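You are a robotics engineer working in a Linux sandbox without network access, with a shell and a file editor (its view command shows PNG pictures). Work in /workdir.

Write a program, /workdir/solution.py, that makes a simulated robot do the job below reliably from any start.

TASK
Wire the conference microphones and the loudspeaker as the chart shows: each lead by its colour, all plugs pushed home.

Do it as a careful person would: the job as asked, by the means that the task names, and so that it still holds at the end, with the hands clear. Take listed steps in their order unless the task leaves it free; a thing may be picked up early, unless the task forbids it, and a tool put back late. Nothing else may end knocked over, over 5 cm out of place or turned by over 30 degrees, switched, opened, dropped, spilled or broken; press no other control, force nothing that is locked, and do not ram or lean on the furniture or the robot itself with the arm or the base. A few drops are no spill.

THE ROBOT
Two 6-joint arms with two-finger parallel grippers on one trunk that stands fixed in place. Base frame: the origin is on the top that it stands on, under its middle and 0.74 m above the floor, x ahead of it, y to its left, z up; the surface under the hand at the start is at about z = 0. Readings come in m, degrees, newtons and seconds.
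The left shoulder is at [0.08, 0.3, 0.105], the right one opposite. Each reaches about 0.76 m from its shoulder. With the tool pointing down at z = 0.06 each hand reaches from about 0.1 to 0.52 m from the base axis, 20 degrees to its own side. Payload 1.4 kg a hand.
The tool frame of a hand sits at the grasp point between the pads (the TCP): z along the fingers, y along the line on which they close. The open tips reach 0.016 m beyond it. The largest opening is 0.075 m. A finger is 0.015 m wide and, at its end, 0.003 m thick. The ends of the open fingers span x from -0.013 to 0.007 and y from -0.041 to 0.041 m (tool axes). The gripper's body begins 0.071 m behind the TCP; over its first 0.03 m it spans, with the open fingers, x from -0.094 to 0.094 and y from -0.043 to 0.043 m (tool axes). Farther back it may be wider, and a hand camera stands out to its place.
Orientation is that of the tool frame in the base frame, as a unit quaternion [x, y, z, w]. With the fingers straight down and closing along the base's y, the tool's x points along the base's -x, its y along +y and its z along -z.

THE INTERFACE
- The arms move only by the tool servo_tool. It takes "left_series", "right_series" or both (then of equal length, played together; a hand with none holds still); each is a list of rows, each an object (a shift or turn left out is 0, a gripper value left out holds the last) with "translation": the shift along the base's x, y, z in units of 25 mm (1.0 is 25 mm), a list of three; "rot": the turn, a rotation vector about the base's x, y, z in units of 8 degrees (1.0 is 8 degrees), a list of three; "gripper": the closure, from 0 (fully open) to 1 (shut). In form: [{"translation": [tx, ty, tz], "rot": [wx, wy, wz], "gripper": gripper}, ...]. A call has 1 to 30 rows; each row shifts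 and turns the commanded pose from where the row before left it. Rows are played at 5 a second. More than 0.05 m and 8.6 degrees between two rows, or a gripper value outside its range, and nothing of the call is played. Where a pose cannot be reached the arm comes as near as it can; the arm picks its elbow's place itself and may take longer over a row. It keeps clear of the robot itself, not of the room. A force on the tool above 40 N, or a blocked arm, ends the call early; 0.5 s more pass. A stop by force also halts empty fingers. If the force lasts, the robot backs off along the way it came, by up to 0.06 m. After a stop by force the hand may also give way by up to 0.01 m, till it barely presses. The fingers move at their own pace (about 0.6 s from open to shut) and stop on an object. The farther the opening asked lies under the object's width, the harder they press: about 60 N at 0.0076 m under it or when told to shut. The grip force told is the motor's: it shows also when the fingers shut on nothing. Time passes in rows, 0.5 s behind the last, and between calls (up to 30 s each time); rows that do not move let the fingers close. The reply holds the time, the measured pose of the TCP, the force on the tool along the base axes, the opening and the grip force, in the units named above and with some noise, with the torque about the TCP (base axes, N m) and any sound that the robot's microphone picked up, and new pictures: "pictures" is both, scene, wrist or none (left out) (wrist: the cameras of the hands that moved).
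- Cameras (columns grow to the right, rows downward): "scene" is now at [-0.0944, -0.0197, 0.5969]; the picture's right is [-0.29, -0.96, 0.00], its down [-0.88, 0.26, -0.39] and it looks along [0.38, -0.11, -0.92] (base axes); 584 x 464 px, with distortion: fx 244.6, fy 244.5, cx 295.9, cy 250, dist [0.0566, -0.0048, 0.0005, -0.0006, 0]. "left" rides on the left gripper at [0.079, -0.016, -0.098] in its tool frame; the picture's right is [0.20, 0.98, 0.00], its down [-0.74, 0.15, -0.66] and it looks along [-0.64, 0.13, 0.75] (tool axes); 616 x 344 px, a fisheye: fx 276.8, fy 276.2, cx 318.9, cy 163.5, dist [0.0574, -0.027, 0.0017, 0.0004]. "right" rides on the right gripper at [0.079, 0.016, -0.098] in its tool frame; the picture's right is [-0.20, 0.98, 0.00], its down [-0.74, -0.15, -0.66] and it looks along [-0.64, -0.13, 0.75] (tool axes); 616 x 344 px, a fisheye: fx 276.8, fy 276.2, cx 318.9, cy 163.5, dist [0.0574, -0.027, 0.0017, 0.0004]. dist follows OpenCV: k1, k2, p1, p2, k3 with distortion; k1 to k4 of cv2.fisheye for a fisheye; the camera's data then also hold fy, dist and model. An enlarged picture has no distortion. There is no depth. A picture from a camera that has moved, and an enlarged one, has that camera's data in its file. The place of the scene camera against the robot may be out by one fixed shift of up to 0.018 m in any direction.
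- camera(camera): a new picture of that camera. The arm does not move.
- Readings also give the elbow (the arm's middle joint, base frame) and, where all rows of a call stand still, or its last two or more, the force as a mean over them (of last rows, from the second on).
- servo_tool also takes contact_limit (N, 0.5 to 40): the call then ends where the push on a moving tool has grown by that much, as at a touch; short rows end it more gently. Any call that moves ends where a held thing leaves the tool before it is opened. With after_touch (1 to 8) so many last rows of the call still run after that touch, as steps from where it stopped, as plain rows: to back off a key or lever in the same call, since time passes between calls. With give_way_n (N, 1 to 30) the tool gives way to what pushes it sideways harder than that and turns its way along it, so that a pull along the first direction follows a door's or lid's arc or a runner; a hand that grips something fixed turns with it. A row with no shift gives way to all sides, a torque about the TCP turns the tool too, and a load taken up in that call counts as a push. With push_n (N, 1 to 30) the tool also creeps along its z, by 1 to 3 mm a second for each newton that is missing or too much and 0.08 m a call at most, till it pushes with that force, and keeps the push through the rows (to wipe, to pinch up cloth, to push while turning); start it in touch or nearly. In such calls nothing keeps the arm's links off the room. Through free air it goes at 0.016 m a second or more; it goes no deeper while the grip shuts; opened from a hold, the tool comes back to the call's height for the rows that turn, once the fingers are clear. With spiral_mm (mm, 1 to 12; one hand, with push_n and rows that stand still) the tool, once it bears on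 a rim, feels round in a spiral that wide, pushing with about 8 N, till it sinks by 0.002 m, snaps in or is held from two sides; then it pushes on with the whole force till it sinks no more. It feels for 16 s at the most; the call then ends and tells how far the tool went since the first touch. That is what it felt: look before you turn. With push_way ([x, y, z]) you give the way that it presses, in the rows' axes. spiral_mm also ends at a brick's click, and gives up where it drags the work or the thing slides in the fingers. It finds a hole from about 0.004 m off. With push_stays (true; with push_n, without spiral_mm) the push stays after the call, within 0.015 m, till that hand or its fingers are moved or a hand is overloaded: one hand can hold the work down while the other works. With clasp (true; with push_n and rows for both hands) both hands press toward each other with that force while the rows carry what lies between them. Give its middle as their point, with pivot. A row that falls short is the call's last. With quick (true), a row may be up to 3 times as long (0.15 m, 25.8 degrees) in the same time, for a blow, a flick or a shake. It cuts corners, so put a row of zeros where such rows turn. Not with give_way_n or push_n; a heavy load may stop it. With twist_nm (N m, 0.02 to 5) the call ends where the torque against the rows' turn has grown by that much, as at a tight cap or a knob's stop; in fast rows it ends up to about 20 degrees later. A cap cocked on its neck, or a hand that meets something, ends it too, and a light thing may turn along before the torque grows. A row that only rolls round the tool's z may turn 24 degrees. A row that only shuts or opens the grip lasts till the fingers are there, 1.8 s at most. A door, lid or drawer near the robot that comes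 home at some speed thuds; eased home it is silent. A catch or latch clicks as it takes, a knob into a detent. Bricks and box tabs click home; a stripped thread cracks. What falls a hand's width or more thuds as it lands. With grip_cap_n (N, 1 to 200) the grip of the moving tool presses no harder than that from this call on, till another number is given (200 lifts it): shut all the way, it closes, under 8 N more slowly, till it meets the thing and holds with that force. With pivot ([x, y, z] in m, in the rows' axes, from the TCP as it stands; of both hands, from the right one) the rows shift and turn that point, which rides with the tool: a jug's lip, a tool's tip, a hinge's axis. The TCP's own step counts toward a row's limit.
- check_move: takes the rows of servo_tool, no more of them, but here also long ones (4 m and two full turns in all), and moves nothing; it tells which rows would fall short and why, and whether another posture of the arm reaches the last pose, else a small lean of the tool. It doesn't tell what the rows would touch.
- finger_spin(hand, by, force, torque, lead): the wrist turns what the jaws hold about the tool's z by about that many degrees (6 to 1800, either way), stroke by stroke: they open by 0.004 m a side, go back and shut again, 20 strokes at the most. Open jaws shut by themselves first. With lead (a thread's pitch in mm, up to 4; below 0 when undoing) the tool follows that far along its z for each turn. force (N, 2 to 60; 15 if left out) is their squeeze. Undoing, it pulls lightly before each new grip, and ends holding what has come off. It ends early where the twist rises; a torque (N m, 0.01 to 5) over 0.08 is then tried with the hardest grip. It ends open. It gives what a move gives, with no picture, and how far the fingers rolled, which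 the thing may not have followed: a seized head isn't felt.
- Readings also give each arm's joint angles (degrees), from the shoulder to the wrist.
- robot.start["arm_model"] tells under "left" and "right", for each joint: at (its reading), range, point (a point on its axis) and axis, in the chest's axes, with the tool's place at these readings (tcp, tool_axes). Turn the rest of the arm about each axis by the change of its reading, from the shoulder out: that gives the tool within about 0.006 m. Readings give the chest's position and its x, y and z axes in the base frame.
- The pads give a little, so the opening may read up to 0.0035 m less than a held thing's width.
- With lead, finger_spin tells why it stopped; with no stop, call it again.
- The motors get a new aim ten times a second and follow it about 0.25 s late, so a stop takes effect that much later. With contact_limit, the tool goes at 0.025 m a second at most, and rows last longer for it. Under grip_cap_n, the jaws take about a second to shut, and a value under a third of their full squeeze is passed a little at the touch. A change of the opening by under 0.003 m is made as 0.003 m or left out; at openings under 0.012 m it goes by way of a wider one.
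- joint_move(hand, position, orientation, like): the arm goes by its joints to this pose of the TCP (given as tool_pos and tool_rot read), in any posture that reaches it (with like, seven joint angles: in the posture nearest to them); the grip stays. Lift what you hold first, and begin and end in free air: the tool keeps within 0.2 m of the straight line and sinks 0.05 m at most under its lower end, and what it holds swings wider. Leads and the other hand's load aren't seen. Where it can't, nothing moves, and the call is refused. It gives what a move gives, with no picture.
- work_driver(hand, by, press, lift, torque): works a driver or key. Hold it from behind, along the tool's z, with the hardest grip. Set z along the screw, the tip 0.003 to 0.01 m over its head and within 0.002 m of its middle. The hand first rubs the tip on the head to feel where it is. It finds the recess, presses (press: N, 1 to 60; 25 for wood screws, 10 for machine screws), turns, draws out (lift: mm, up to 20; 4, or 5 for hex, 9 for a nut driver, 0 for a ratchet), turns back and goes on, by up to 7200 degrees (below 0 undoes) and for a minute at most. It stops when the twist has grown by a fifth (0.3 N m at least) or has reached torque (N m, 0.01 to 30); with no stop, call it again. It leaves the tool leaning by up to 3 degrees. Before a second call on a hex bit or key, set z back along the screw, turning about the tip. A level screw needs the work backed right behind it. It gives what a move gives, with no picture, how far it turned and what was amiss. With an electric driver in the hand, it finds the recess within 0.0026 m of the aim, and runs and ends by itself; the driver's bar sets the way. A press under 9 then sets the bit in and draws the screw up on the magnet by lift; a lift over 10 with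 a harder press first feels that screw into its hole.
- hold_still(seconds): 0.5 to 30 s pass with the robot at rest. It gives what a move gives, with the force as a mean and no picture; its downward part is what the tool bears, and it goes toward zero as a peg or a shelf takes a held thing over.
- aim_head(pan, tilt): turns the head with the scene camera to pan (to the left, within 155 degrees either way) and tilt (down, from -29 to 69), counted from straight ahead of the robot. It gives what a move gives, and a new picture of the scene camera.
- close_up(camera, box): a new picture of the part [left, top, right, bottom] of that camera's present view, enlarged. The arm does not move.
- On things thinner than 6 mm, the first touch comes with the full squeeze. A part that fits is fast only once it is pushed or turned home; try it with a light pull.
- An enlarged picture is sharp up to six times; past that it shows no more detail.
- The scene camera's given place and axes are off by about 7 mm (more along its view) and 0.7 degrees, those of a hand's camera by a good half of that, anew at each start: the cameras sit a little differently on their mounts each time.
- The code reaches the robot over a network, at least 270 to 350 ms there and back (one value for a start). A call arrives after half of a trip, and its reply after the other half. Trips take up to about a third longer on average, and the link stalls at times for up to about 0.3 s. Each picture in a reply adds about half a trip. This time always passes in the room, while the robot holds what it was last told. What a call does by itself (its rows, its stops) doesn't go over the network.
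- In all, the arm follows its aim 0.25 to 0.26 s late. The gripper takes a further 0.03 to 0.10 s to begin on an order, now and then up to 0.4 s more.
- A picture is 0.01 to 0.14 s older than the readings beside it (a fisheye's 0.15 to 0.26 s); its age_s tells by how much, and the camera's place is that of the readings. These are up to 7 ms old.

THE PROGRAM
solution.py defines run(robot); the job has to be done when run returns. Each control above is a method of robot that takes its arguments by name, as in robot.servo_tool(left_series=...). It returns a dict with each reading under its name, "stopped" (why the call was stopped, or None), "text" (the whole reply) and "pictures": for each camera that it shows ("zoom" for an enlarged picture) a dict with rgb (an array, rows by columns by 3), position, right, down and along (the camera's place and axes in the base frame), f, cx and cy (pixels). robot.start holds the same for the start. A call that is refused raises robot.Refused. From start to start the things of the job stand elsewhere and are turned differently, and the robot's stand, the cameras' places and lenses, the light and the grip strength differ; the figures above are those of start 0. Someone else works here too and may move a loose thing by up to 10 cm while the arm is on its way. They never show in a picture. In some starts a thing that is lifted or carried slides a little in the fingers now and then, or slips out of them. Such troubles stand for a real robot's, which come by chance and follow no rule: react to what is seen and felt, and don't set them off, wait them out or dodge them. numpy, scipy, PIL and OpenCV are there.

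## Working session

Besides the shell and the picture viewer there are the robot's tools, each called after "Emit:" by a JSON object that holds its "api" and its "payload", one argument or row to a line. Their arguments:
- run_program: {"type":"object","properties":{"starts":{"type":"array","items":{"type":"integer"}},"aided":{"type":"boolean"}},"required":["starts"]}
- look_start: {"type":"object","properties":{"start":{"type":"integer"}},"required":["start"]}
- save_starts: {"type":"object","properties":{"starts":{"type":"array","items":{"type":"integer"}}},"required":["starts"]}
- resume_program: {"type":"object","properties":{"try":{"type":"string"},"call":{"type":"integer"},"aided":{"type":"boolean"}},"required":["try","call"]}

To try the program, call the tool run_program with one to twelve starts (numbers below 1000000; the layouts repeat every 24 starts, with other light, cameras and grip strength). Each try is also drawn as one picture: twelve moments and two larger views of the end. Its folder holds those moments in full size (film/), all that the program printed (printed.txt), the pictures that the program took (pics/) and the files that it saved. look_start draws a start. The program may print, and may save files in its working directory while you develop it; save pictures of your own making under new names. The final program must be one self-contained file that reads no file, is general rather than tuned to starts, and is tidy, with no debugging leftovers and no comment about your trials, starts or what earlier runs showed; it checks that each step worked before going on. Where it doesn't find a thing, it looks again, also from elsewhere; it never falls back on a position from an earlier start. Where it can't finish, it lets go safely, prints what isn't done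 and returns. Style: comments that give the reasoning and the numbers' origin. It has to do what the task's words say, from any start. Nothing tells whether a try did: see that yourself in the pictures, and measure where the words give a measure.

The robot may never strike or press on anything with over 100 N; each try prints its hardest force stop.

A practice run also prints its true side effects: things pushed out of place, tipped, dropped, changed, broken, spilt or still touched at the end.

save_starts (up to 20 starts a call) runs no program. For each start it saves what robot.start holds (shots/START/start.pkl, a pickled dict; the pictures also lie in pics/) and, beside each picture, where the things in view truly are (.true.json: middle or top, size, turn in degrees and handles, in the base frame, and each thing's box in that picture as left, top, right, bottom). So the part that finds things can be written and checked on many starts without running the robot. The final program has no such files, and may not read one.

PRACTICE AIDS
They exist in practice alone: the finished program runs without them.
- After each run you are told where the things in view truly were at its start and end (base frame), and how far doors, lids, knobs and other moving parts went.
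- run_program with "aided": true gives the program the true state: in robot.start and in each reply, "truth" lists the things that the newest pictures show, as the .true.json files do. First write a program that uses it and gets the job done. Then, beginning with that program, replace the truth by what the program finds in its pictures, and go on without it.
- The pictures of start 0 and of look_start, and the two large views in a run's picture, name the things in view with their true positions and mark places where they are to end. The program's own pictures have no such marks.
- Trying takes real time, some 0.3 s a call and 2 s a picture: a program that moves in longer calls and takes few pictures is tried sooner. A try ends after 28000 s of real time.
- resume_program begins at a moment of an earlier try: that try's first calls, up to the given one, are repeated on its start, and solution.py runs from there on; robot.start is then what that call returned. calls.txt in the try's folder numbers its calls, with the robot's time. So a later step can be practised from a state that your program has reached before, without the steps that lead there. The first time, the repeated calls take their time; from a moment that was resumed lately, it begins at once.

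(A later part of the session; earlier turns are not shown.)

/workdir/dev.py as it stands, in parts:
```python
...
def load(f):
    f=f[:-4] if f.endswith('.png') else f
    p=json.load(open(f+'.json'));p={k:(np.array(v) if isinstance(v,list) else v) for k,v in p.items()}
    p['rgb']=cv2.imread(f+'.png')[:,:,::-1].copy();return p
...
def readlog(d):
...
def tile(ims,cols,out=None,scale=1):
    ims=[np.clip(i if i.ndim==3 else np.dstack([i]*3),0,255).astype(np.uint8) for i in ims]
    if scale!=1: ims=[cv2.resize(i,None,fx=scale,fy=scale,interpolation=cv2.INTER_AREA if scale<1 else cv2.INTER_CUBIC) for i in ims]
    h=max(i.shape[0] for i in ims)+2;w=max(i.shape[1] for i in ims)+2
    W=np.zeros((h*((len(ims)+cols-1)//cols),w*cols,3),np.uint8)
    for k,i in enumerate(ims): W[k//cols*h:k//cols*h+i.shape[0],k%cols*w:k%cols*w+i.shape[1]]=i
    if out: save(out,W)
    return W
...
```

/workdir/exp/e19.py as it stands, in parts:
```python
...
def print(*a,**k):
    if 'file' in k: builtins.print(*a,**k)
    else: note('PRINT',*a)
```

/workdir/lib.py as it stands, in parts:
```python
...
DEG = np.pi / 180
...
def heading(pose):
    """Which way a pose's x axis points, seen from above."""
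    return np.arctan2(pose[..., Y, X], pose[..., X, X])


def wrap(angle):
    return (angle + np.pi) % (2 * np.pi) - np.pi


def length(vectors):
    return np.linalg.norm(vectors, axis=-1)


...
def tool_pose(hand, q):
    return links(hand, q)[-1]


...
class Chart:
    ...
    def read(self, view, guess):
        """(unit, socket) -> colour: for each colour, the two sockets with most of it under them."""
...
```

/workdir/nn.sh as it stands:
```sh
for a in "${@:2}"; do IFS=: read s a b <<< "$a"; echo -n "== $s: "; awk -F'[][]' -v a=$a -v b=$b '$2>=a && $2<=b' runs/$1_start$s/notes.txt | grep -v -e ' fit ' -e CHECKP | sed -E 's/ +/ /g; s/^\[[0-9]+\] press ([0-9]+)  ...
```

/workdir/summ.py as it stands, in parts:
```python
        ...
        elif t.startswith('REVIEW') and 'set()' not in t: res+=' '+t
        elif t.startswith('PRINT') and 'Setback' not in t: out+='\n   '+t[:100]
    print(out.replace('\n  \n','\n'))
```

Emit:
{"api": "run_program", "payload": {
  "starts": [0,3]
}}

```text
start 0: the program ran to its end; ended at 321 s after 159 calls; force stops 0; side effects: none; picture: runs/033_start0/film.png
truly, at the start (base frame, m): white lead middle [0.245, 0.212, 0.003]; white plug middle [0.341, 0.229, 0.008], turned -102.0 degrees; white plug middle [0.327, 0.158, 0.008], turned -102.0 degrees; red lead middle [0.225, 0.022, 0.003]; red plug middle [0.322, 0.015, 0.008], turned -116.0 degrees; red plug middle [0.29, -0.05, 0.008], turned -116.0 degrees; blue lead middle [0.231, -0.159, 0.003]; blue plug middle [0.317, -0.114, 0.008], turned -85.0 degrees; blue plug middle [0.324, -0.186, 0.008], turned -85.0 degrees; yellow lead middle [0.261, -0.361, 0.003]; yellow plug middle [0.335, -0.299, 0.008], turned -72.0 degrees; yellow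 plug middle [0.357, -0.368, 0.008], turned -72.0 degrees; loudspeaker middle [0.501, 0.245, 0.076], turned -90.0 degrees; guest microphone middle [0.462, -0.241, 0.115], turned -88.0 degrees; clerk microphone middle [0.482, -0.395, 0.115], turned -80.0 degrees; control unit middle [0.455, 0.08, 0.021], turned -93.0 degrees
truly, at the end (base frame, m): white lead middle [0.245, 0.212, 0.003]; white plug middle [0.341, 0.229, 0.008], turned -102.0 degrees; white plug middle [0.327, 0.158, 0.008], turned -102.0 degrees; red lead middle [0.225, 0.022, 0.003]; red plug middle [0.322, 0.015, 0.008], turned -116.0 degrees; red plug middle [0.29, -0.05, 0.008], turned -116.0 degrees; blue lead middle [0.368, -0.185, 0.041]; blue plug middle [0.434, -0.134, 0.055], turned 0.0 degrees; blue plug middle [0.374, -0.146, 0.014], turned 54.0 degrees; yellow lead middle [0.261, -0.361, 0.003]; yellow plug middle [0.335, -0.299, 0.008], turned -72.0 degrees; yellow plug middle [0.357, -0.368, 0.008], turned -72.0 degrees; guest microphone middle [0.462, -0.241, 0.115], turned -88.0 degrees; loudspeaker middle [0.501, 0.245, 0.076], turned -90.0 degrees; clerk microphone middle [0.482, -0.395, 0.115], turned -80.0 degrees; chair microphone middle [0.463, -0.1, 0.115], turned -90.0 degrees

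start 3: the program ran to its end; ended at 250 s after 122 calls; force stops 0; side effects: none; picture: runs/033_start3/film.png
truly, at the start (base frame, m): white lead middle [0.186, 0.178, 0.003]; white plug middle [0.275, 0.218, 0.008], turned -87.0 degrees; white plug middle [0.278, 0.146, 0.008], turned -87.0 degrees; red lead middle [0.236, 0.019, 0.003]; red plug middle [0.309, 0.082, 0.008], turned -71.0 degrees; red plug middle [0.332, 0.014, 0.008], turned -71.0 degrees; blue lead middle [0.218, -0.132, 0.003]; blue plug middle [0.308, -0.095, 0.008], turned -90.0 degrees; blue plug middle [0.308, -0.167, 0.008], turned -90.0 degrees; yellow lead middle [0.233, -0.309, 0.003]; yellow plug middle [0.327, -0.286, 0.008], turned -99.0 degrees; yellow plug middle [0.317, -0.358, 0.008], turned -98.0 degrees; loudspeaker middle [0.518, 0.249, 0.076], turned -79.0 degrees; guest microphone middle [0.463, -0.25, 0.115], turned -90.0 degrees; clerk microphone middle [0.46, -0.389, 0.115], turned -88.0 degrees; control unit middle [0.463, 0.08, 0.021], turned -90.0 degrees
truly, at the end (base frame, m): white lead middle [0.186, 0.178, 0.003]; white plug middle [0.275, 0.218, 0.008], turned -87.0 degrees; white plug middle [0.278, 0.146, 0.008], turned -87.0 degrees; red lead middle [0.236, 0.019, 0.003]; red plug middle [0.309, 0.082, 0.008], turned -71.0 degrees; red plug middle [0.332, 0.014, 0.008], turned -71.0 degrees; blue lead middle [0.359, -0.316, 0.026]; blue plug middle [0.323, -0.322, 0.009], turned -177.0 degrees; blue plug middle [0.328, -0.226, 0.008], turned 164.0 degrees; yellow lead middle [0.233, -0.31, 0.003]; yellow plug middle [0.327, -0.286, 0.008], turned -96.0 degrees; yellow plug middle [0.319, -0.355, 0.008], turned -98.0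 degrees; loudspeaker middle [0.518, 0.249, 0.076], turned -79.0 degrees; guest microphone middle [0.463, -0.25, 0.115], turned -90.0 degrees; clerk microphone middle [0.46, -0.389, 0.115], turned -88.0 degrees; control unit middle [0.463, 0.08, 0.021], turned -90.0 degrees
```

```bash
cd /workdir; python3 summ.py 033; ./nn.sh 033 0:28:160 3:28:125; cat sb.py; cat fits.py; cat ci.py
```

```text
== 0 L0
   28:b Pr>>OPlTInn!123H>L  [146] blue plug is no longer in place in fingers
   END 1 t=317
   PRINT Not done: the white lead is not in CONTROL SPEAKER
   PRINT Not done: the white lead is not in SPEAKER IN
   PRINT Not done: the red lead is not in CONTROL MICS
   PRINT Not done: the red lead is not in CHAIR IN
   PRINT Not done: the blue lead is not in GUEST IN
   PRINT Not done: the yellow lead is not in GUEST OUT
   PRINT Not done: the yellow lead is not in CLERK IN
== 3 L3
   28:b Pr>>OOPlOL  [72] far blue plug cannot be got at [97] far left hand shut on 15.5 mm, not on a plug's nose [108] far blue plug cannot be got at [109] blue plug cannot be got at
   END 0 t=246
   PRINT Not done: the white lead is not in CONTROL SPEAKER
   PRINT Not done: the white lead is not in SPEAKER IN
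   PRINT Not done: the red lead is not in CONTROL MICS
   PRINT Not done: the red lead is not in CHAIR IN
   PRINT Not done: the blue lead is not in GUEST IN
   PRINT Not done: the blue lead is not in CHAIR OUT
   PRINT Not done: the yellow lead is not in GUEST OUT
   PRINT Not done: the yellow lead is not in CLERK IN
import sys
from dev import *
ims=[]
for a in sys.argv[2:]:
    s,n=a.split(':');d=glob.glob(f'/workdir/runs/{sys.argv[1]}_start{s}')[0]
    f=min(glob.glob(d+'/setback_*.jpg'),key=lambda f:abs(int(f.split('_')[-1][:-4])-int(n)))
    im=cv2.imread(f)[:,:,::-1].copy();h=len(im);im=cv2.resize(im[h//6:-h//6,h//6:-h//6],(400,400));cv2.putText(im,a,(5,20),0,.7,(0,255,0),2);ims.append(im)
tile(ims,4,'v/a.png')
import sys
from dev import *
d=glob.glob('/workdir/runs/'+sys.argv[1]+'*')[0];a,b=(int(sys.argv[2]),int(sys.argv[3])) if len(sys.argv)>2 else (0,1e9)
F=sorted(glob.glob(d+'/fit_*.jpg'),key=lambda f:[int(x) for x in os.path.basename(f)[4:-4].split('_')])
F=[f for f in F if a<=int(os.path.basename(f).split('_')[1])<=b]
sc=float(sys.argv[4]) if len(sys.argv)>4 else 1
tile([cv2.imread(f)[:,:,::-1] for f in F],min(len(F),int(5/sc)),'/workdir/v/a.png',sc)
# per look in close_in: plug pose in tool frame + tool z + force
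import sys,lib
from dev import *
from lib import *
d=glob.glob('/workdir/runs/'+sys.argv[1])[0];a,b=int(sys.argv[2]),int(sys.argv[3])
L=readlog(d);cu=None;last={}
for e in L:
    if not a<=e['n']<=b: continue
    if e['name']=='close_up': cu=e
    if e['name']=='follow':
        h=e['hand'];G=tool_pose(h,e['path'][-1]);T=tool_pose(h,e['q1'])
        print(e['n'],'move miss',(T-G)[:3,3]*1e3,'%.1fdeg'%(gap(T,G)[1]/DEG),'tcp',T[:3,3]*1e3,'pitch %.0f'%(np.arccos(-T[2,2])/DEG))
    if e['name']=='locate' and cu and cu['k']['camera']!='scene':
        h=cu['k']['camera'];T=toolof(cu,h);P=inverse(T)@e['pose']
        print(e['n'],'   fit %.2f'%e['support'],P[:3,3]*1e3,'ax',P[:3,0]*100,'z %.1f'%(e['pose'][2,3]*1e3),'dip %.0f'%(-np.arcsin(e['pose'][2,0])/DEG),'F',cu['r'][h+'_force'])bash: ./nn.sh: Permission denied
```

View /workdir/runs/033_start0/film.png

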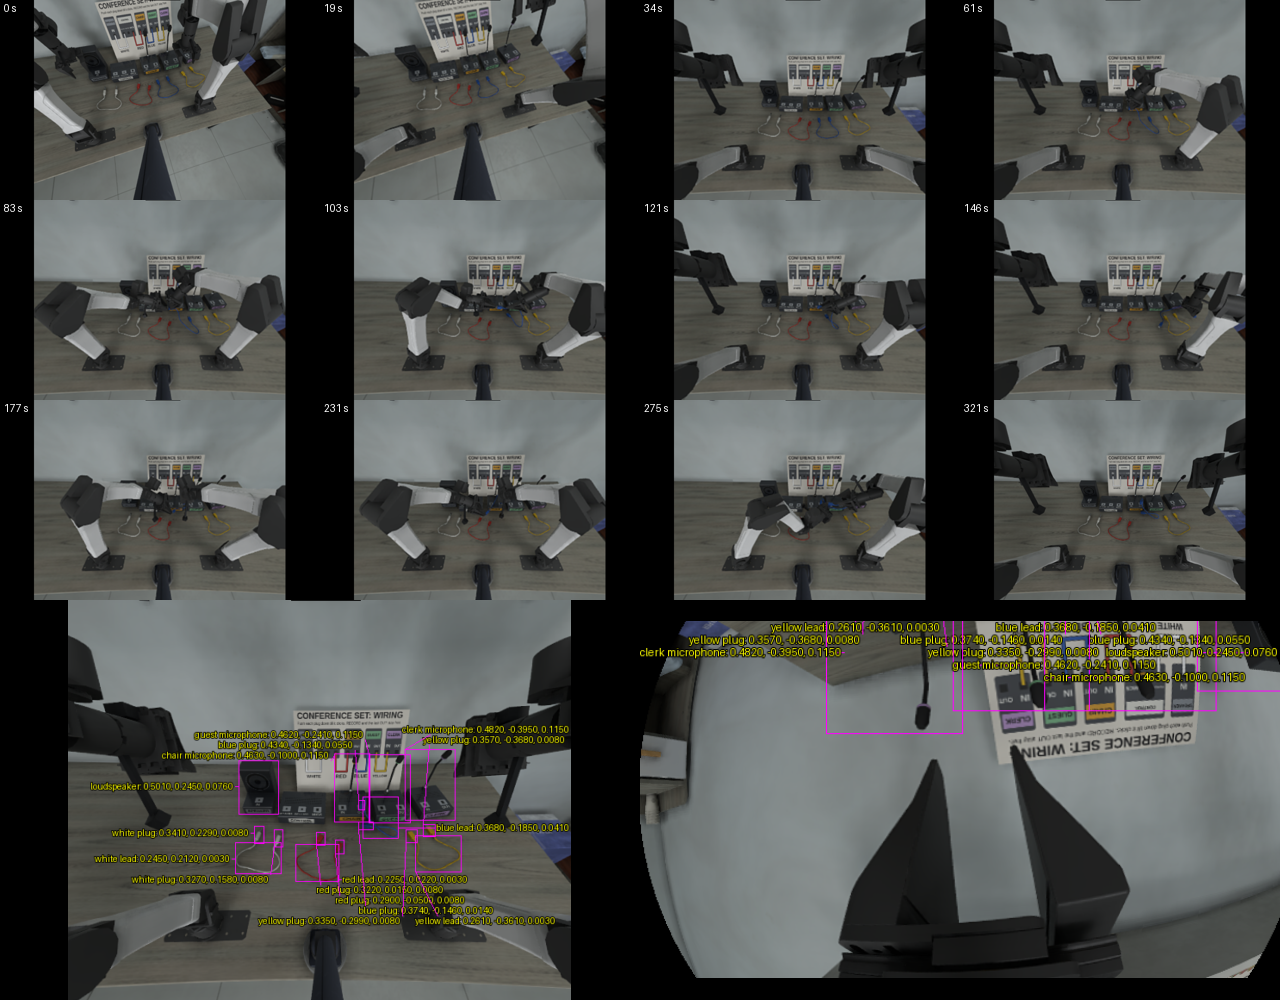

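```bash
cd /workdir && chmod +x nn.sh; sed -i "s/and 'Setback' not in t/and 'Setback' not in t and 'Not done' not in t/" summ.py; ./nn.sh 033 0:28:160 3:60:125; python3 sb.py 033 3:72 3:97 3:108 0:146; cp v/a.png v/b.png; python3 fits.py 033_start0 132 146 0.7
```

```text
== 0: [28] CONNECT blue t=29 [29] loose [333 -120 7](4,0,-1) [340 -192 7](4,1,0) [29] pick right body cost 5.8 lean 20 t=29 [36] take right body 15.8 [-1.1 -2.4 14.3] lean 20 [37] pass_to left nose t=57 [42] let_go left t=70 [53] take left nose 10.4 [0.8 -0.8 34.3] lean -90 [53] let_go right t=88 [55] pass_to right body t=92 [65] take right body 14.0 [1.2 -0.8 9.3] lean 138 [65] let_go left t=112 [69] lay_out right t=121 [75] loose [293 -254 7](141,-2,0) [75] pick left nose cost 1.1 lean -144 t=146 [82] take left nose 10.4 [-20.6 -0.9 28.8] lean -145 [83] travel_together t=164 [88] run t=179 [89] tip [-40.8 -12.4 32.4] axis [-1.8 -4.9] [92] tip [3.5 1.6 7.9] axis [6.5 -0. ] [94] tip [2.9 -0.1 3.2] axis [6.8 -0. ] [97] tip [-7.2 -1.6 0. ] axis [-2.6 -0.5] p0:86.3 [98] NOT HOME ('CHAIR', 'OUT') t=200 [100] tip [-4.3 -2.5 9.9] axis [-0.1 0.5] [103] tip [3.3 -1. 9.1] axis [6.6 -0.2] [106] tip [-6.1 -1.6 -0.1] axis [-2.8 -0.3] p0:86.1 [107] NOT HOME ('CHAIR', 'OUT') t=217 [109] tip [-4.6 -3.2 8.6] axis [-0.5 0.2] [112] tip [2.8 -0.8 7.8] axis [6.7 -0.3] [115] tip [-1. 0.4 -3.3] axis [-2.2 -0. ] p8:77.4 p11:76.1 p14:74.4 p16:73.3 p17:72.5 p19:71.5 [123]  arm was blocked; the commanded pose is now the measur p8:74.1 p11:71.3 [126] EXTRA None {'heard': 'snap'} p14:67.9 p0:72.7 [127] HOME ('CHAIR', 'OUT') t=252 [127] let_go right t=252 [130] pass_to right body t=260 [144] let_go right t=287 [146] SETBACK the blue plug is no longer in place in the fin [147] PRINT Setback with the blue lead: the blue plug is no  [148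] lay_down left t=298 [150] let_go left t=308 [158] CONNECT blue t=317 [158] END 1 t=317 [159] PRINT Not done: the white lead is not in CONTROL SPEAK [159] PRINT Not done: the white lead is not in SPEAKER IN [159] PRINT Not done: the red lead is not in CONTROL MICS [159] PRINT Not done: the red lead is not in CHAIR IN [159] PRINT Not done: the blue lead is not in GUEST IN [159] PRINT Not done: the yellow lead is not in GUEST OUT [159] PRINT Not done: the yellow lead is not in CLERK IN 
== 3: [62] take right body 14.0 [-1.3 0.6 10.8] lean 138 [62] let_go left t=104 [66] lay_out right t=113 [72] loose [377 -292 7](139,0,-1) [72] SETBACK far the blue plug cannot be got at [74] lay_out right t=137 [80] loose [318 -260 8](143,5,0) [80] pick left nose cost 0.9 lean -150 t=162 [97] take left nose 15.5 [-18.1 -1.2 25.6] lean -149 [97] SETBACK far the left hand shut on 15.5 mm, not on a plu [98] let_go left t=189 [102] lay_out right t=200 [108] loose [332 -332 8](173,3,-3) [108] SETBACK far the blue plug cannot be got at [109] SETBACK the blue plug cannot be got at [110] PRINT Setback with the blue lead: the blue plug cannot [111] lay_down right t=225 [113] let_go right t=236 [121] CONNECT blue t=246 [121] END 0 t=246 [122] PRINT Not done: the white lead is not in CONTROL SPEAK [122] PRINT Not done: the white lead is not in SPEAKER IN [122] PRINT Not done: the red lead is not in CONTROL MICS [122] PRINT Not done: the red lead is not in CHAIR IN [122] PRINT Not done: the blue lead is not in GUEST IN [122] PRINT Not done: the blue lead is not in CHAIR OUT [122] PRINT Not done: the yellow lead is not in GUEST OUT [122] PRINT Not done: the yellow lead is not in CLERK IN 
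```

View /workdir/v/b.png

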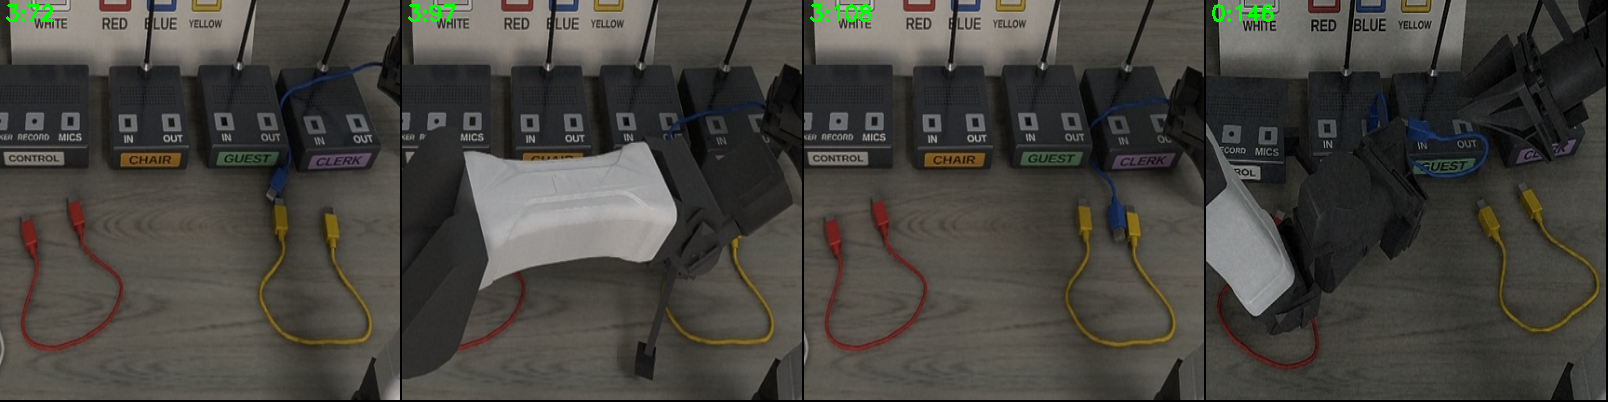

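View /workdir/v/a.png

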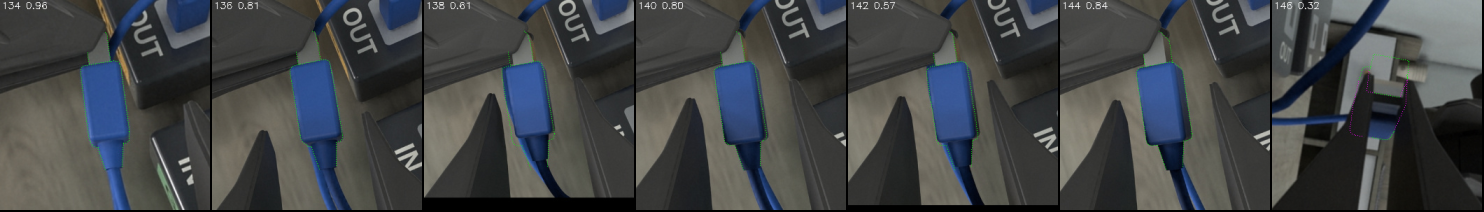

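```bash
cd /workdir && cat > sweeps.py <<'E'
import sys,glob,re,numpy as np
R=[]
for d in sorted(sum([glob.glob('/workdir/runs/%s*'%a) for a in sys.argv[1:]],[])):
    tips=[];key=None;blocked=0
    for l in open(d+'/notes.txt'):
        m=re.match(r'\[(\d+)\] +(.*)',l)
        if not m: continue
        n,t=m.groups()
        if t.startswith('run'): tips=[];k=0
        if t.startswith('tip'): tips.append([float(x) for x in re.findall(r'-?\d+\.?\d*',t)])
        if t.startswith(('HOME','NOT HOME')):
            if len(tips)>=2: R.append((d.split('/')[-1],int(n),k,'SPEAKER' in t,t.startswith('HOME'),tips[-2],tips[-1]))
            k+=1;tips=[]
if __name__=='__main__':
    F=[r for r in R if not r[3]]
    for k in range(4): print(k,sum(r[2]==k for r in F),'in',sum(r[2]==k and r[6][2]<-2 for r in F),'home',sum(r[2]==k and r[4] for r in F))
    ok=np.array([r[5]+r[6] for r in F if r[6][2]<-2]);np.set_printoptions(precision=1,suppress=True,linewidth=200)
    print(np.median(ok,0),np.percentile(ok,[10,90],0))
    for r in F:
        if r[6][2]>=-2: print(r[0][4:],r[1],r[2],np.array(r[5]),np.array(r[6]))
E
python3 sweeps.py 031; python3 -c "
import numpy as np;np.set_printoptions(precision=1,suppress=True)
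import sys;sys.argv=['','033_start0','131','146'];exec(open('ci.py').read())
sys.argv=['','033_start3','80','97'];exec(open('ci.py').read())"; python3 fits.py 033_start3 80 97 0.6
```

```text
0 60 in 55 home 52
1 7 in 2 home 1
2 6 in 2 home 1
3 5 in 2 home 0
[   3.1    0.1    5.2    3.8   -0.1 -179.6   -0.6    0.1   -3.7    0.5   -0.1 -179.4] [[   1.5   -1.2    2.2    3.2   -0.5 -180.    -1.1   -0.1   -4.     0.1   -0.4 -179.9]
 [   5.3    1.1   10.7    4.3    0.5  179.9   -0.1    0.3   -3.2    0.8    0.4  179.9]]
start56 412 0 [   3.     1.4    5.3    4.    -0.  -179.8] [ -9.2  -1.8   0.6  -2.7  -0.7 179.9]
start56 420 1 [   3.    -0.3    9.6    3.9    0.1 -179.7] [ -7.4  -0.6   0.4  -0.2   0.1 179.7]
start56 428 2 [  1.5   0.8   9.8   4.   -0.  180. ] [ -5.   -0.3   0.4  -0.1  -0.1 179.8]
start56 436 3 [   1.4   -0.8    8.1    3.6    0.2 -179.8] [ -6.8  -1.    0.4  -0.1   0.  179.7]
start61 889 0 [   3.5   -0.8    6.     4.2   -0.2 -179.9] [  -8.1   -0.8    0.1   -0.7   -0.  -179.8]
start61 899 1 [   2.7    0.5    3.6    3.7    0.1 -179.8] [  -8.2   -0.2    0.1   -0.7   -0.  -179.8]
start61 907 2 [   1.3    0.2    9.6    4.    -0.  -179.7] [  -7.3   -0.2    0.1   -0.5   -0.8 -179.9]
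start61 919 3 [  2.9   1.1   3.9   3.9   0.3 180. ] [  -9.7   -0.7    0.1   -0.8    0.1 -179.7]
start63 786 0 [3.6 3.2 5.7 3.9 0.6 0.1] [-4.3  0.3  0.1 -0.   0.6  0.5]
start63 796 1 [ 1.8  1.   1.6  3.4 -0.2  0.2] [-3.   0.8  0.1  0.1  0.4  0.3]
start63 804 2 [ 2.  -1.   9.2  3.5 -0.  -0.5] [-2.6  1.7  0.1  0.3  0.3  0.5]
start63 812 3 [ 4.   0.5  8.7  3.6  0.1 -0.1] [-3.   0.2  0.   0.1  0.3  0.2]
start92 230 0 [   0.6    3.4    2.9    3.3    0.5 -179.9] [  -4.3   -1.1    0.1    0.1   -0.4 -179.5]
start92 238 1 [  2.    0.7   2.2   2.8   0.1 179.7] [  -5.2   -3.1    0.     0.1   -0.8 -179.6]
start92 255 2 [  7.1  -5.    9.6   5.   -1.1 179.9] [ -6.   -6.6   0.1  -0.6  -1.2 179.2]
start92 404 0 [  4.1   0.3   2.6   3.8   0.2 179.7] [  -4.8    0.3    0.1    0.    -0.2 -179.8]
start92 412 1 [  2.4   0.2   9.1   3.4  -0.1 180. ] [  -5.7    0.4    0.1    0.2    0.2 -179.6]
132 move miss [-1.2  1.4 -8.9] 1.1deg tcp [ 372.2 -153.2  114.3] pitch 86
133 move miss [-1.8 -0.7 -7.8] 1.5deg tcp [ 361.2 -227.   169.5] pitch 52
134    fit 0.96 [-26.2   8.6  71.3] ax [71.3  3.  70.1] z 105.4 dip -8 F [-0.4, 0.4, -0.3]
135 move miss [-3.1  0.4 -3.5] 0.5deg tcp [ 370.9 -211.5  121.2] pitch 50
136    fit 0.81 [ 3.2  1.  28.4] ax [72.5 -1.1 68.9] z 105.5 dip -7 F [-2.7, -0.1, -0.2]
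137 move miss [ 1.3 -0.3 -1.6] 0.3deg tcp [ 377.3 -196.2  110.5] pitch 49
138    fit 0.61 [ 6.4 -1.5 -0. ] ax [74.  -0.3 67.3] z 115.4 dip -6 F [1.0, -0.4, 0.1]
139 move miss [ 1.5 -0.5 -0.4] 1.1deg tcp [ 377.3 -199.7  121.6] pitch 49
140    fit 0.80 [-5.5 -2.1 20.1] ax [73.1 -0.7 68.3] z 104.3 dip -5 F [0.4, -0.8, 0.1]
141 move miss [-2.4 -0.  -1.8] 0.5deg tcp [ 373.5 -195.3  109.3] pitch 48
142    fit 0.57 [3.4 2.6 5. ] ax [73.9  0.5 67.3] z 108.2 dip -5 F [-1.5, 0.6, -0.9]
143 move miss [ 0.9 -1.4  0.1] 0.9deg tcp [ 377.5 -198.8  115. ] pitch 47
144    fit 0.84 [-1.1 -0.9 14.9] ax [76.3  1.7 64.6] z 104.3 dip -7 F [0.3, 0.2, 0.0]
145 move miss [ 0.3 -0.8  0.3] 0.1deg tcp [ 373.7 -243.6  155.8] pitch 47
146    fit 0.32 [-16.7  -0.   27.9] ax [ 92.3   0.  -38.4] z 111.2 dip -9 F [0.4, -0.5, -1.2]
81 move miss [-1.2 -2.5  3.5] 0.9deg tcp [ 246.9 -212.7   58.1] pitch 36
82    fit 0.78 [-53.4  -5.3  82.4] ax [ 87.7  -8.4 -47.4] z 22.1 dip 7 F [-1.5, 6.0, -1.2]
82    fit 0.86 [-51.2  -5.4  81.1] ax [ 92.4  -7.8 -37.4] z 21.8 dip 14 F [-1.5, 6.0, -1.2]
82    fit 0.65 [-40.8  -6.4  67.6] ax [ 84.2  -9.8 -53. ] z 26.7 dip 3 F [-1.5, 6.0, -1.2]
82    fit 0.65 [-43.1  -6.2  70.7] ax [ 85.1 -12.5 -51.1] z 25.6 dip 5 F [-1.5, 6.0, -1.2]
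83 move miss [2.6 1.8 5.4] 0.2deg tcp [ 276.2 -243.6   45.4] pitch 44
84    fit 0.79 [-16.4  -5.9  46.9] ax [ 86.6   0.4 -50. ] z 22.4 dip 14 F [-1.6, 6.2, -0.8]
85 move miss [ 1.5 -1.4  5.1] 0.6deg tcp [ 271.5 -247.5   45.6] pitch 44
86    fit 0.69 [-17.    1.1  49.3] ax [ 86.1  -0.1 -50.8] z 22.0 dip 13 F [-2.1, 11.0, -1.1]
87 move miss [-0.  -2.4  3.2] 1.0deg tcp [ 270.7 -248.1   43.4] pitch 43
88    fit 0.69 [-19.6   4.1  48.3] ax [ 86.6  -0.3 -50.1] z 22.0 dip 13 F [-0.3, 1.5, 0.4]
89 move miss [ 3.2 -2.8  3.2] 0.5deg tcp [ 287.3 -254.2   28.9] pitch 44
90    fit 0.62 [-17.1  -0.8  25.5] ax [ 86.3   0.4 -50.6] z 22.3 dip 13 F [0.6, -2.3, 1.7]
91 move miss [ 2.9 -2.   2.6] 0.6deg tcp [ 286.1 -254.4   28.6] pitch 44
92    fit 0.61 [-17.3  -0.7  25.5] ax [ 86.3   0.4 -50.5] z 22.2 dip 14 F [-0.2, 0.5, -0.1]
93 move miss [ 3.9 -1.2  2.2] 1.3deg tcp [ 286.2 -253.8   28.1] pitch 45
94    fit 0.60 [-17.9  -0.9  25.8] ax [ 85.5   0.9 -51.8] z 22.3 dip 13 F [1.7, -9.1, 3.6]
95 move miss [ 2.8 -1.3  1.7] 1.3deg tcp [ 285.9 -253.7   27.7] pitch 44
96    fit 0.58 [-18.1  -1.2  25.6] ax [ 85.8   1.5 -51.4] z 22.0 dip 13 F [-0.8, 4.1, 0.1]
```

View /workdir/v/a.png

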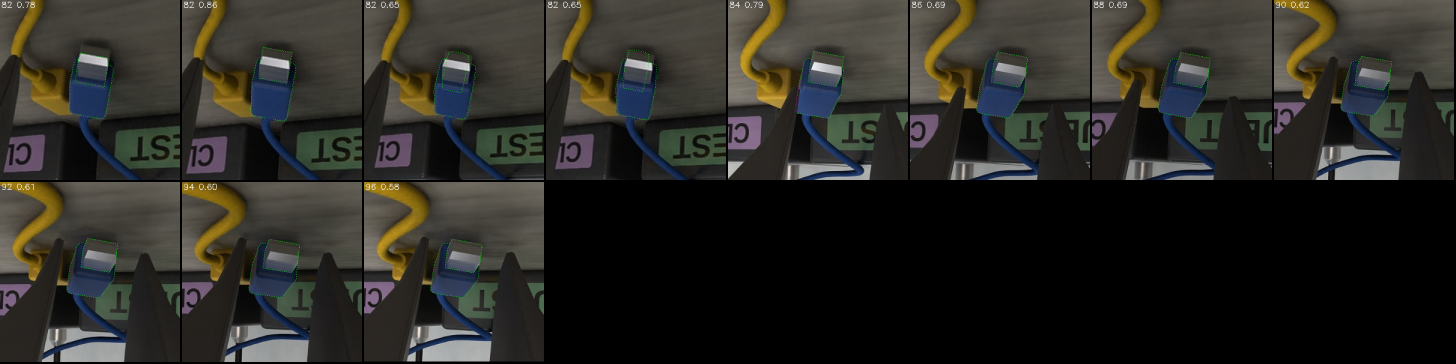

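```bash
cd /workdir && cat > lo.py <<'E'
import sys,re
from dev import *
from lib import *
np.set_printoptions(precision=0,suppress=True,linewidth=200)
for d in sorted(glob.glob('/workdir/runs/%s*'%sys.argv[1])):
    L=readlog(d);N=[re.match(r'\[(\d+)\] (.*)',l).groups() for l in open(d+'/notes.txt') if l.startswith('[')]
    for i,(n,t) in enumerate(N):
        if t.startswith('lay_out'):
            hs=[e for e in L if e['name']=='hold_still' and e['n']>int(n)]
            if not hs: continue
            f=next(e for e in L if e['name']=='follow' and e['n']>hs[0]['n']);h=f['hand']
            T0,T1=tool_pose(h,f['q0']),tool_pose(h,f['q1'])
            lo=next((t for _,t in N[i:] if t.startswith('loose')),'');v=[float(x) for x in re.findall(r'-?\d+',lo)]
            u=(T1-T0)[:2,3];u/=length(u);s='%s %s %s top %s end %s way %.0f cam %.0f'%(d[-8:],n,h[0],T0[:3,3]*1e3,T1[:3,3]*1e3,np.arctan2(-u[1],-u[0])/DEG,wrap(heading(T1)-np.arctan2(u[1],u[0]))/DEG)
            if v:
                e=np.array(v[:2])-T0[:2,3]*1e3;s+=' | along %.0f side %.0f turn %.0f dist %.0f'%(e@u,u[0]*e[1]-u[1]*e[0],wrap(v[3]*DEG-np.arctan2(-u[1],-u[0]))/DEG,length(np.array(v[:2])-T1[:2,3]*1e3))
            print(s)
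E
python3 lo.py 033; ls runs/033_start0/film runs/033_start0/*.jpg | head -70 | grep -v fit_ | tr '\n' ' '; python3 - <<'E'
from dev import *
L=readlog('runs/033_start0');e=[e for e in L if e['name']=='close_up' and e['n']==75][0]
ims=[load(e['file'])['rgb']]+[cv2.imread(f)[:,:,::-1] for f in sorted(glob.glob('runs/033_start0/aim_*.jpg'))[:1]]
e=[e for e in L if e['name']=='close_up' and e['n']==94][0];ims.append(load(e['file'])['rgb'])
tile([cv2.resize(i,(520,520)) for i in ims],3,'v/a.png')
E
```

```text
3_start0 69 r top [ 258. -163.  360.] end [ 329. -468.   56.] way 103 cam -45 | along 97 side 14 turn 38 dist 217
3_start3 66 r top [ 304. -220.  359.] end [ 404. -516.   54.] way 109 cam -51 | along 92 side 46 turn 30 dist 225
3_start3 74 r top [ 299. -158.  362.] end [ 345. -466.   54.] way 98 cam -39 | along 104 side 3 turn 45 dist 208
3_start3 102 r top [ 300. -159.  362.] end [ 344. -466.   54.] way 98 cam -38 | along 176 side 7 turn 75 dist 135
runs/033_start0/aim_095.jpg runs/033_start0/aim_104.jpg runs/033_start0/aim_113.jpg runs/033_start0/end_159.jpg runs/033_start0/setback_147.jpg  runs/033_start0/film: 00_0s.png 01_19s.png 02_34s.png 03_61s.png 04_83s.png 05_103s.png 06_121s.png 07_146s.png 08_177s.png 09_231s.png 10_275s.png 11_321s.png 
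```

View /workdir/v/a.png

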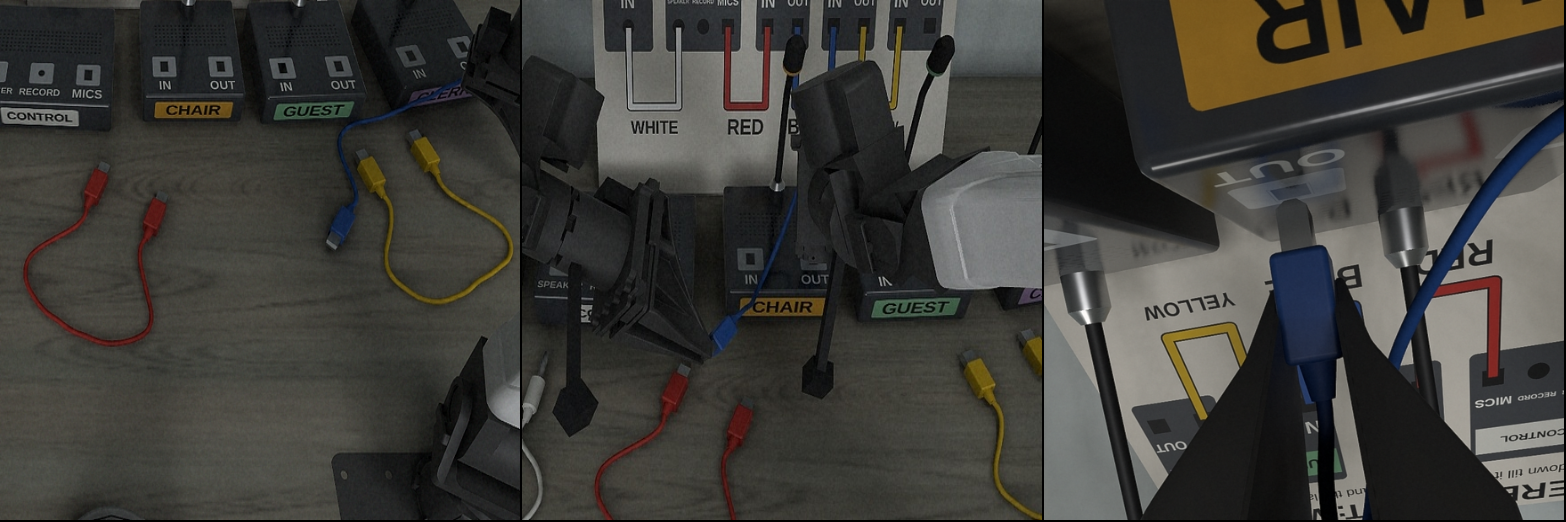

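```bash
cd /workdir && sed -i 's/^import sys,lib/import sys,lib,numpy as np;np.set_printoptions(precision=1,suppress=True)/' ci.py; python3 ci.py 033_start0 38 53; python3 fits.py 033_start0 38 53 0.6
```

```text
38 move miss [-1.4 -0.7  0.8] 0.6deg tcp [329.2 -54.7 131.1] pitch 39
39 move miss [-1.5  0.9  0.7] 0.4deg tcp [326.   54.3 134.3] pitch 71
40    fit 0.48 [-18.6  11.8 116.8] ax [-14.    5.1 -98.9] z 114.0 dip -27 F [0.6, 0.7, 0.2]
40    fit 0.46 [-18.6  11.8 116.6] ax [-13.7   5.1 -98.9] z 114.1 dip -27 F [0.6, 0.7, 0.2]
40    fit 0.50 [-22.3  12.8 126.8] ax [-19.6   7.7 -97.8] z 114.3 dip -30 F [0.6, 0.7, 0.2]
41 move miss [-1.6  2.4 -0.7] 0.6deg tcp [339.9 -10.7 138.3] pitch 63
42    fit 0.39 [ 1.   2.3 53.9] ax [ 17.   -5.9 -98.4] z 112.7 dip -18 F [-1.2, 0.1, -1.2]
42    fit 0.27 [ 7.5 -1.9 20.5] ax [ -0.9 -14.2 -99. ] z 122.2 dip -28 F [-1.2, 0.1, -1.2]
42    fit 0.43 [-1.5  1.6 50. ] ax [ 41.4  -3.8 -90.9] z 116.7 dip -3 F [-1.2, 0.1, -1.2]
43 move miss [-0.2  0.5 -2.5] 0.8deg tcp [341.6  43.1 163.4] pitch 62
45 move miss [ 1.3 -1.6  3.1] 0.7deg tcp [329.2  52.  137.1] pitch 71
46    fit 0.50 [-14.5   9.8 112.9] ax [ -9.5   5.4 -99.4] z 114.5 dip -24 F [-0.1, -0.7, 0.4]
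46    fit 0.46 [-10.3   8.  102.6] ax [ -5.4  -2.1 -99.8] z 113.8 dip -22 F [-0.1, -0.7, 0.4]
46    fit 0.66 [-12.3   8.9 111.6] ax [  6.4  -0.4 -99.8] z 112.8 dip -15 F [-0.1, -0.7, 0.4]
47 move miss [-1.3  0.3  1. ] 0.1deg tcp [337.6  -4.1 128.2] pitch 75
48    fit 0.81 [-1.5  1.1 56. ] ax [   0.7   -2.3 -100. ] z 115.1 dip -15 F [-0.8, 1.3, -1.1]
49 move miss [-1.2 -0.1 -2.1] 0.4deg tcp [336.9 -24.8 121.8] pitch 75
50    fit 0.81 [-2.7  1.6 34.5] ax [   0.7   -0.6 -100. ] z 115.7 dip -14 F [1.3, -0.6, 0.2]
51 move miss [ 1.7 -0.3  0.6] 0.3deg tcp [339.7 -25.3 125.1] pitch 76
52    fit 0.79 [ 0.8 -0.8 34.3] ax [  -0.7    0.3 -100. ] z 115.7 dip -15 F [0.3, -0.4, 0.5]
```

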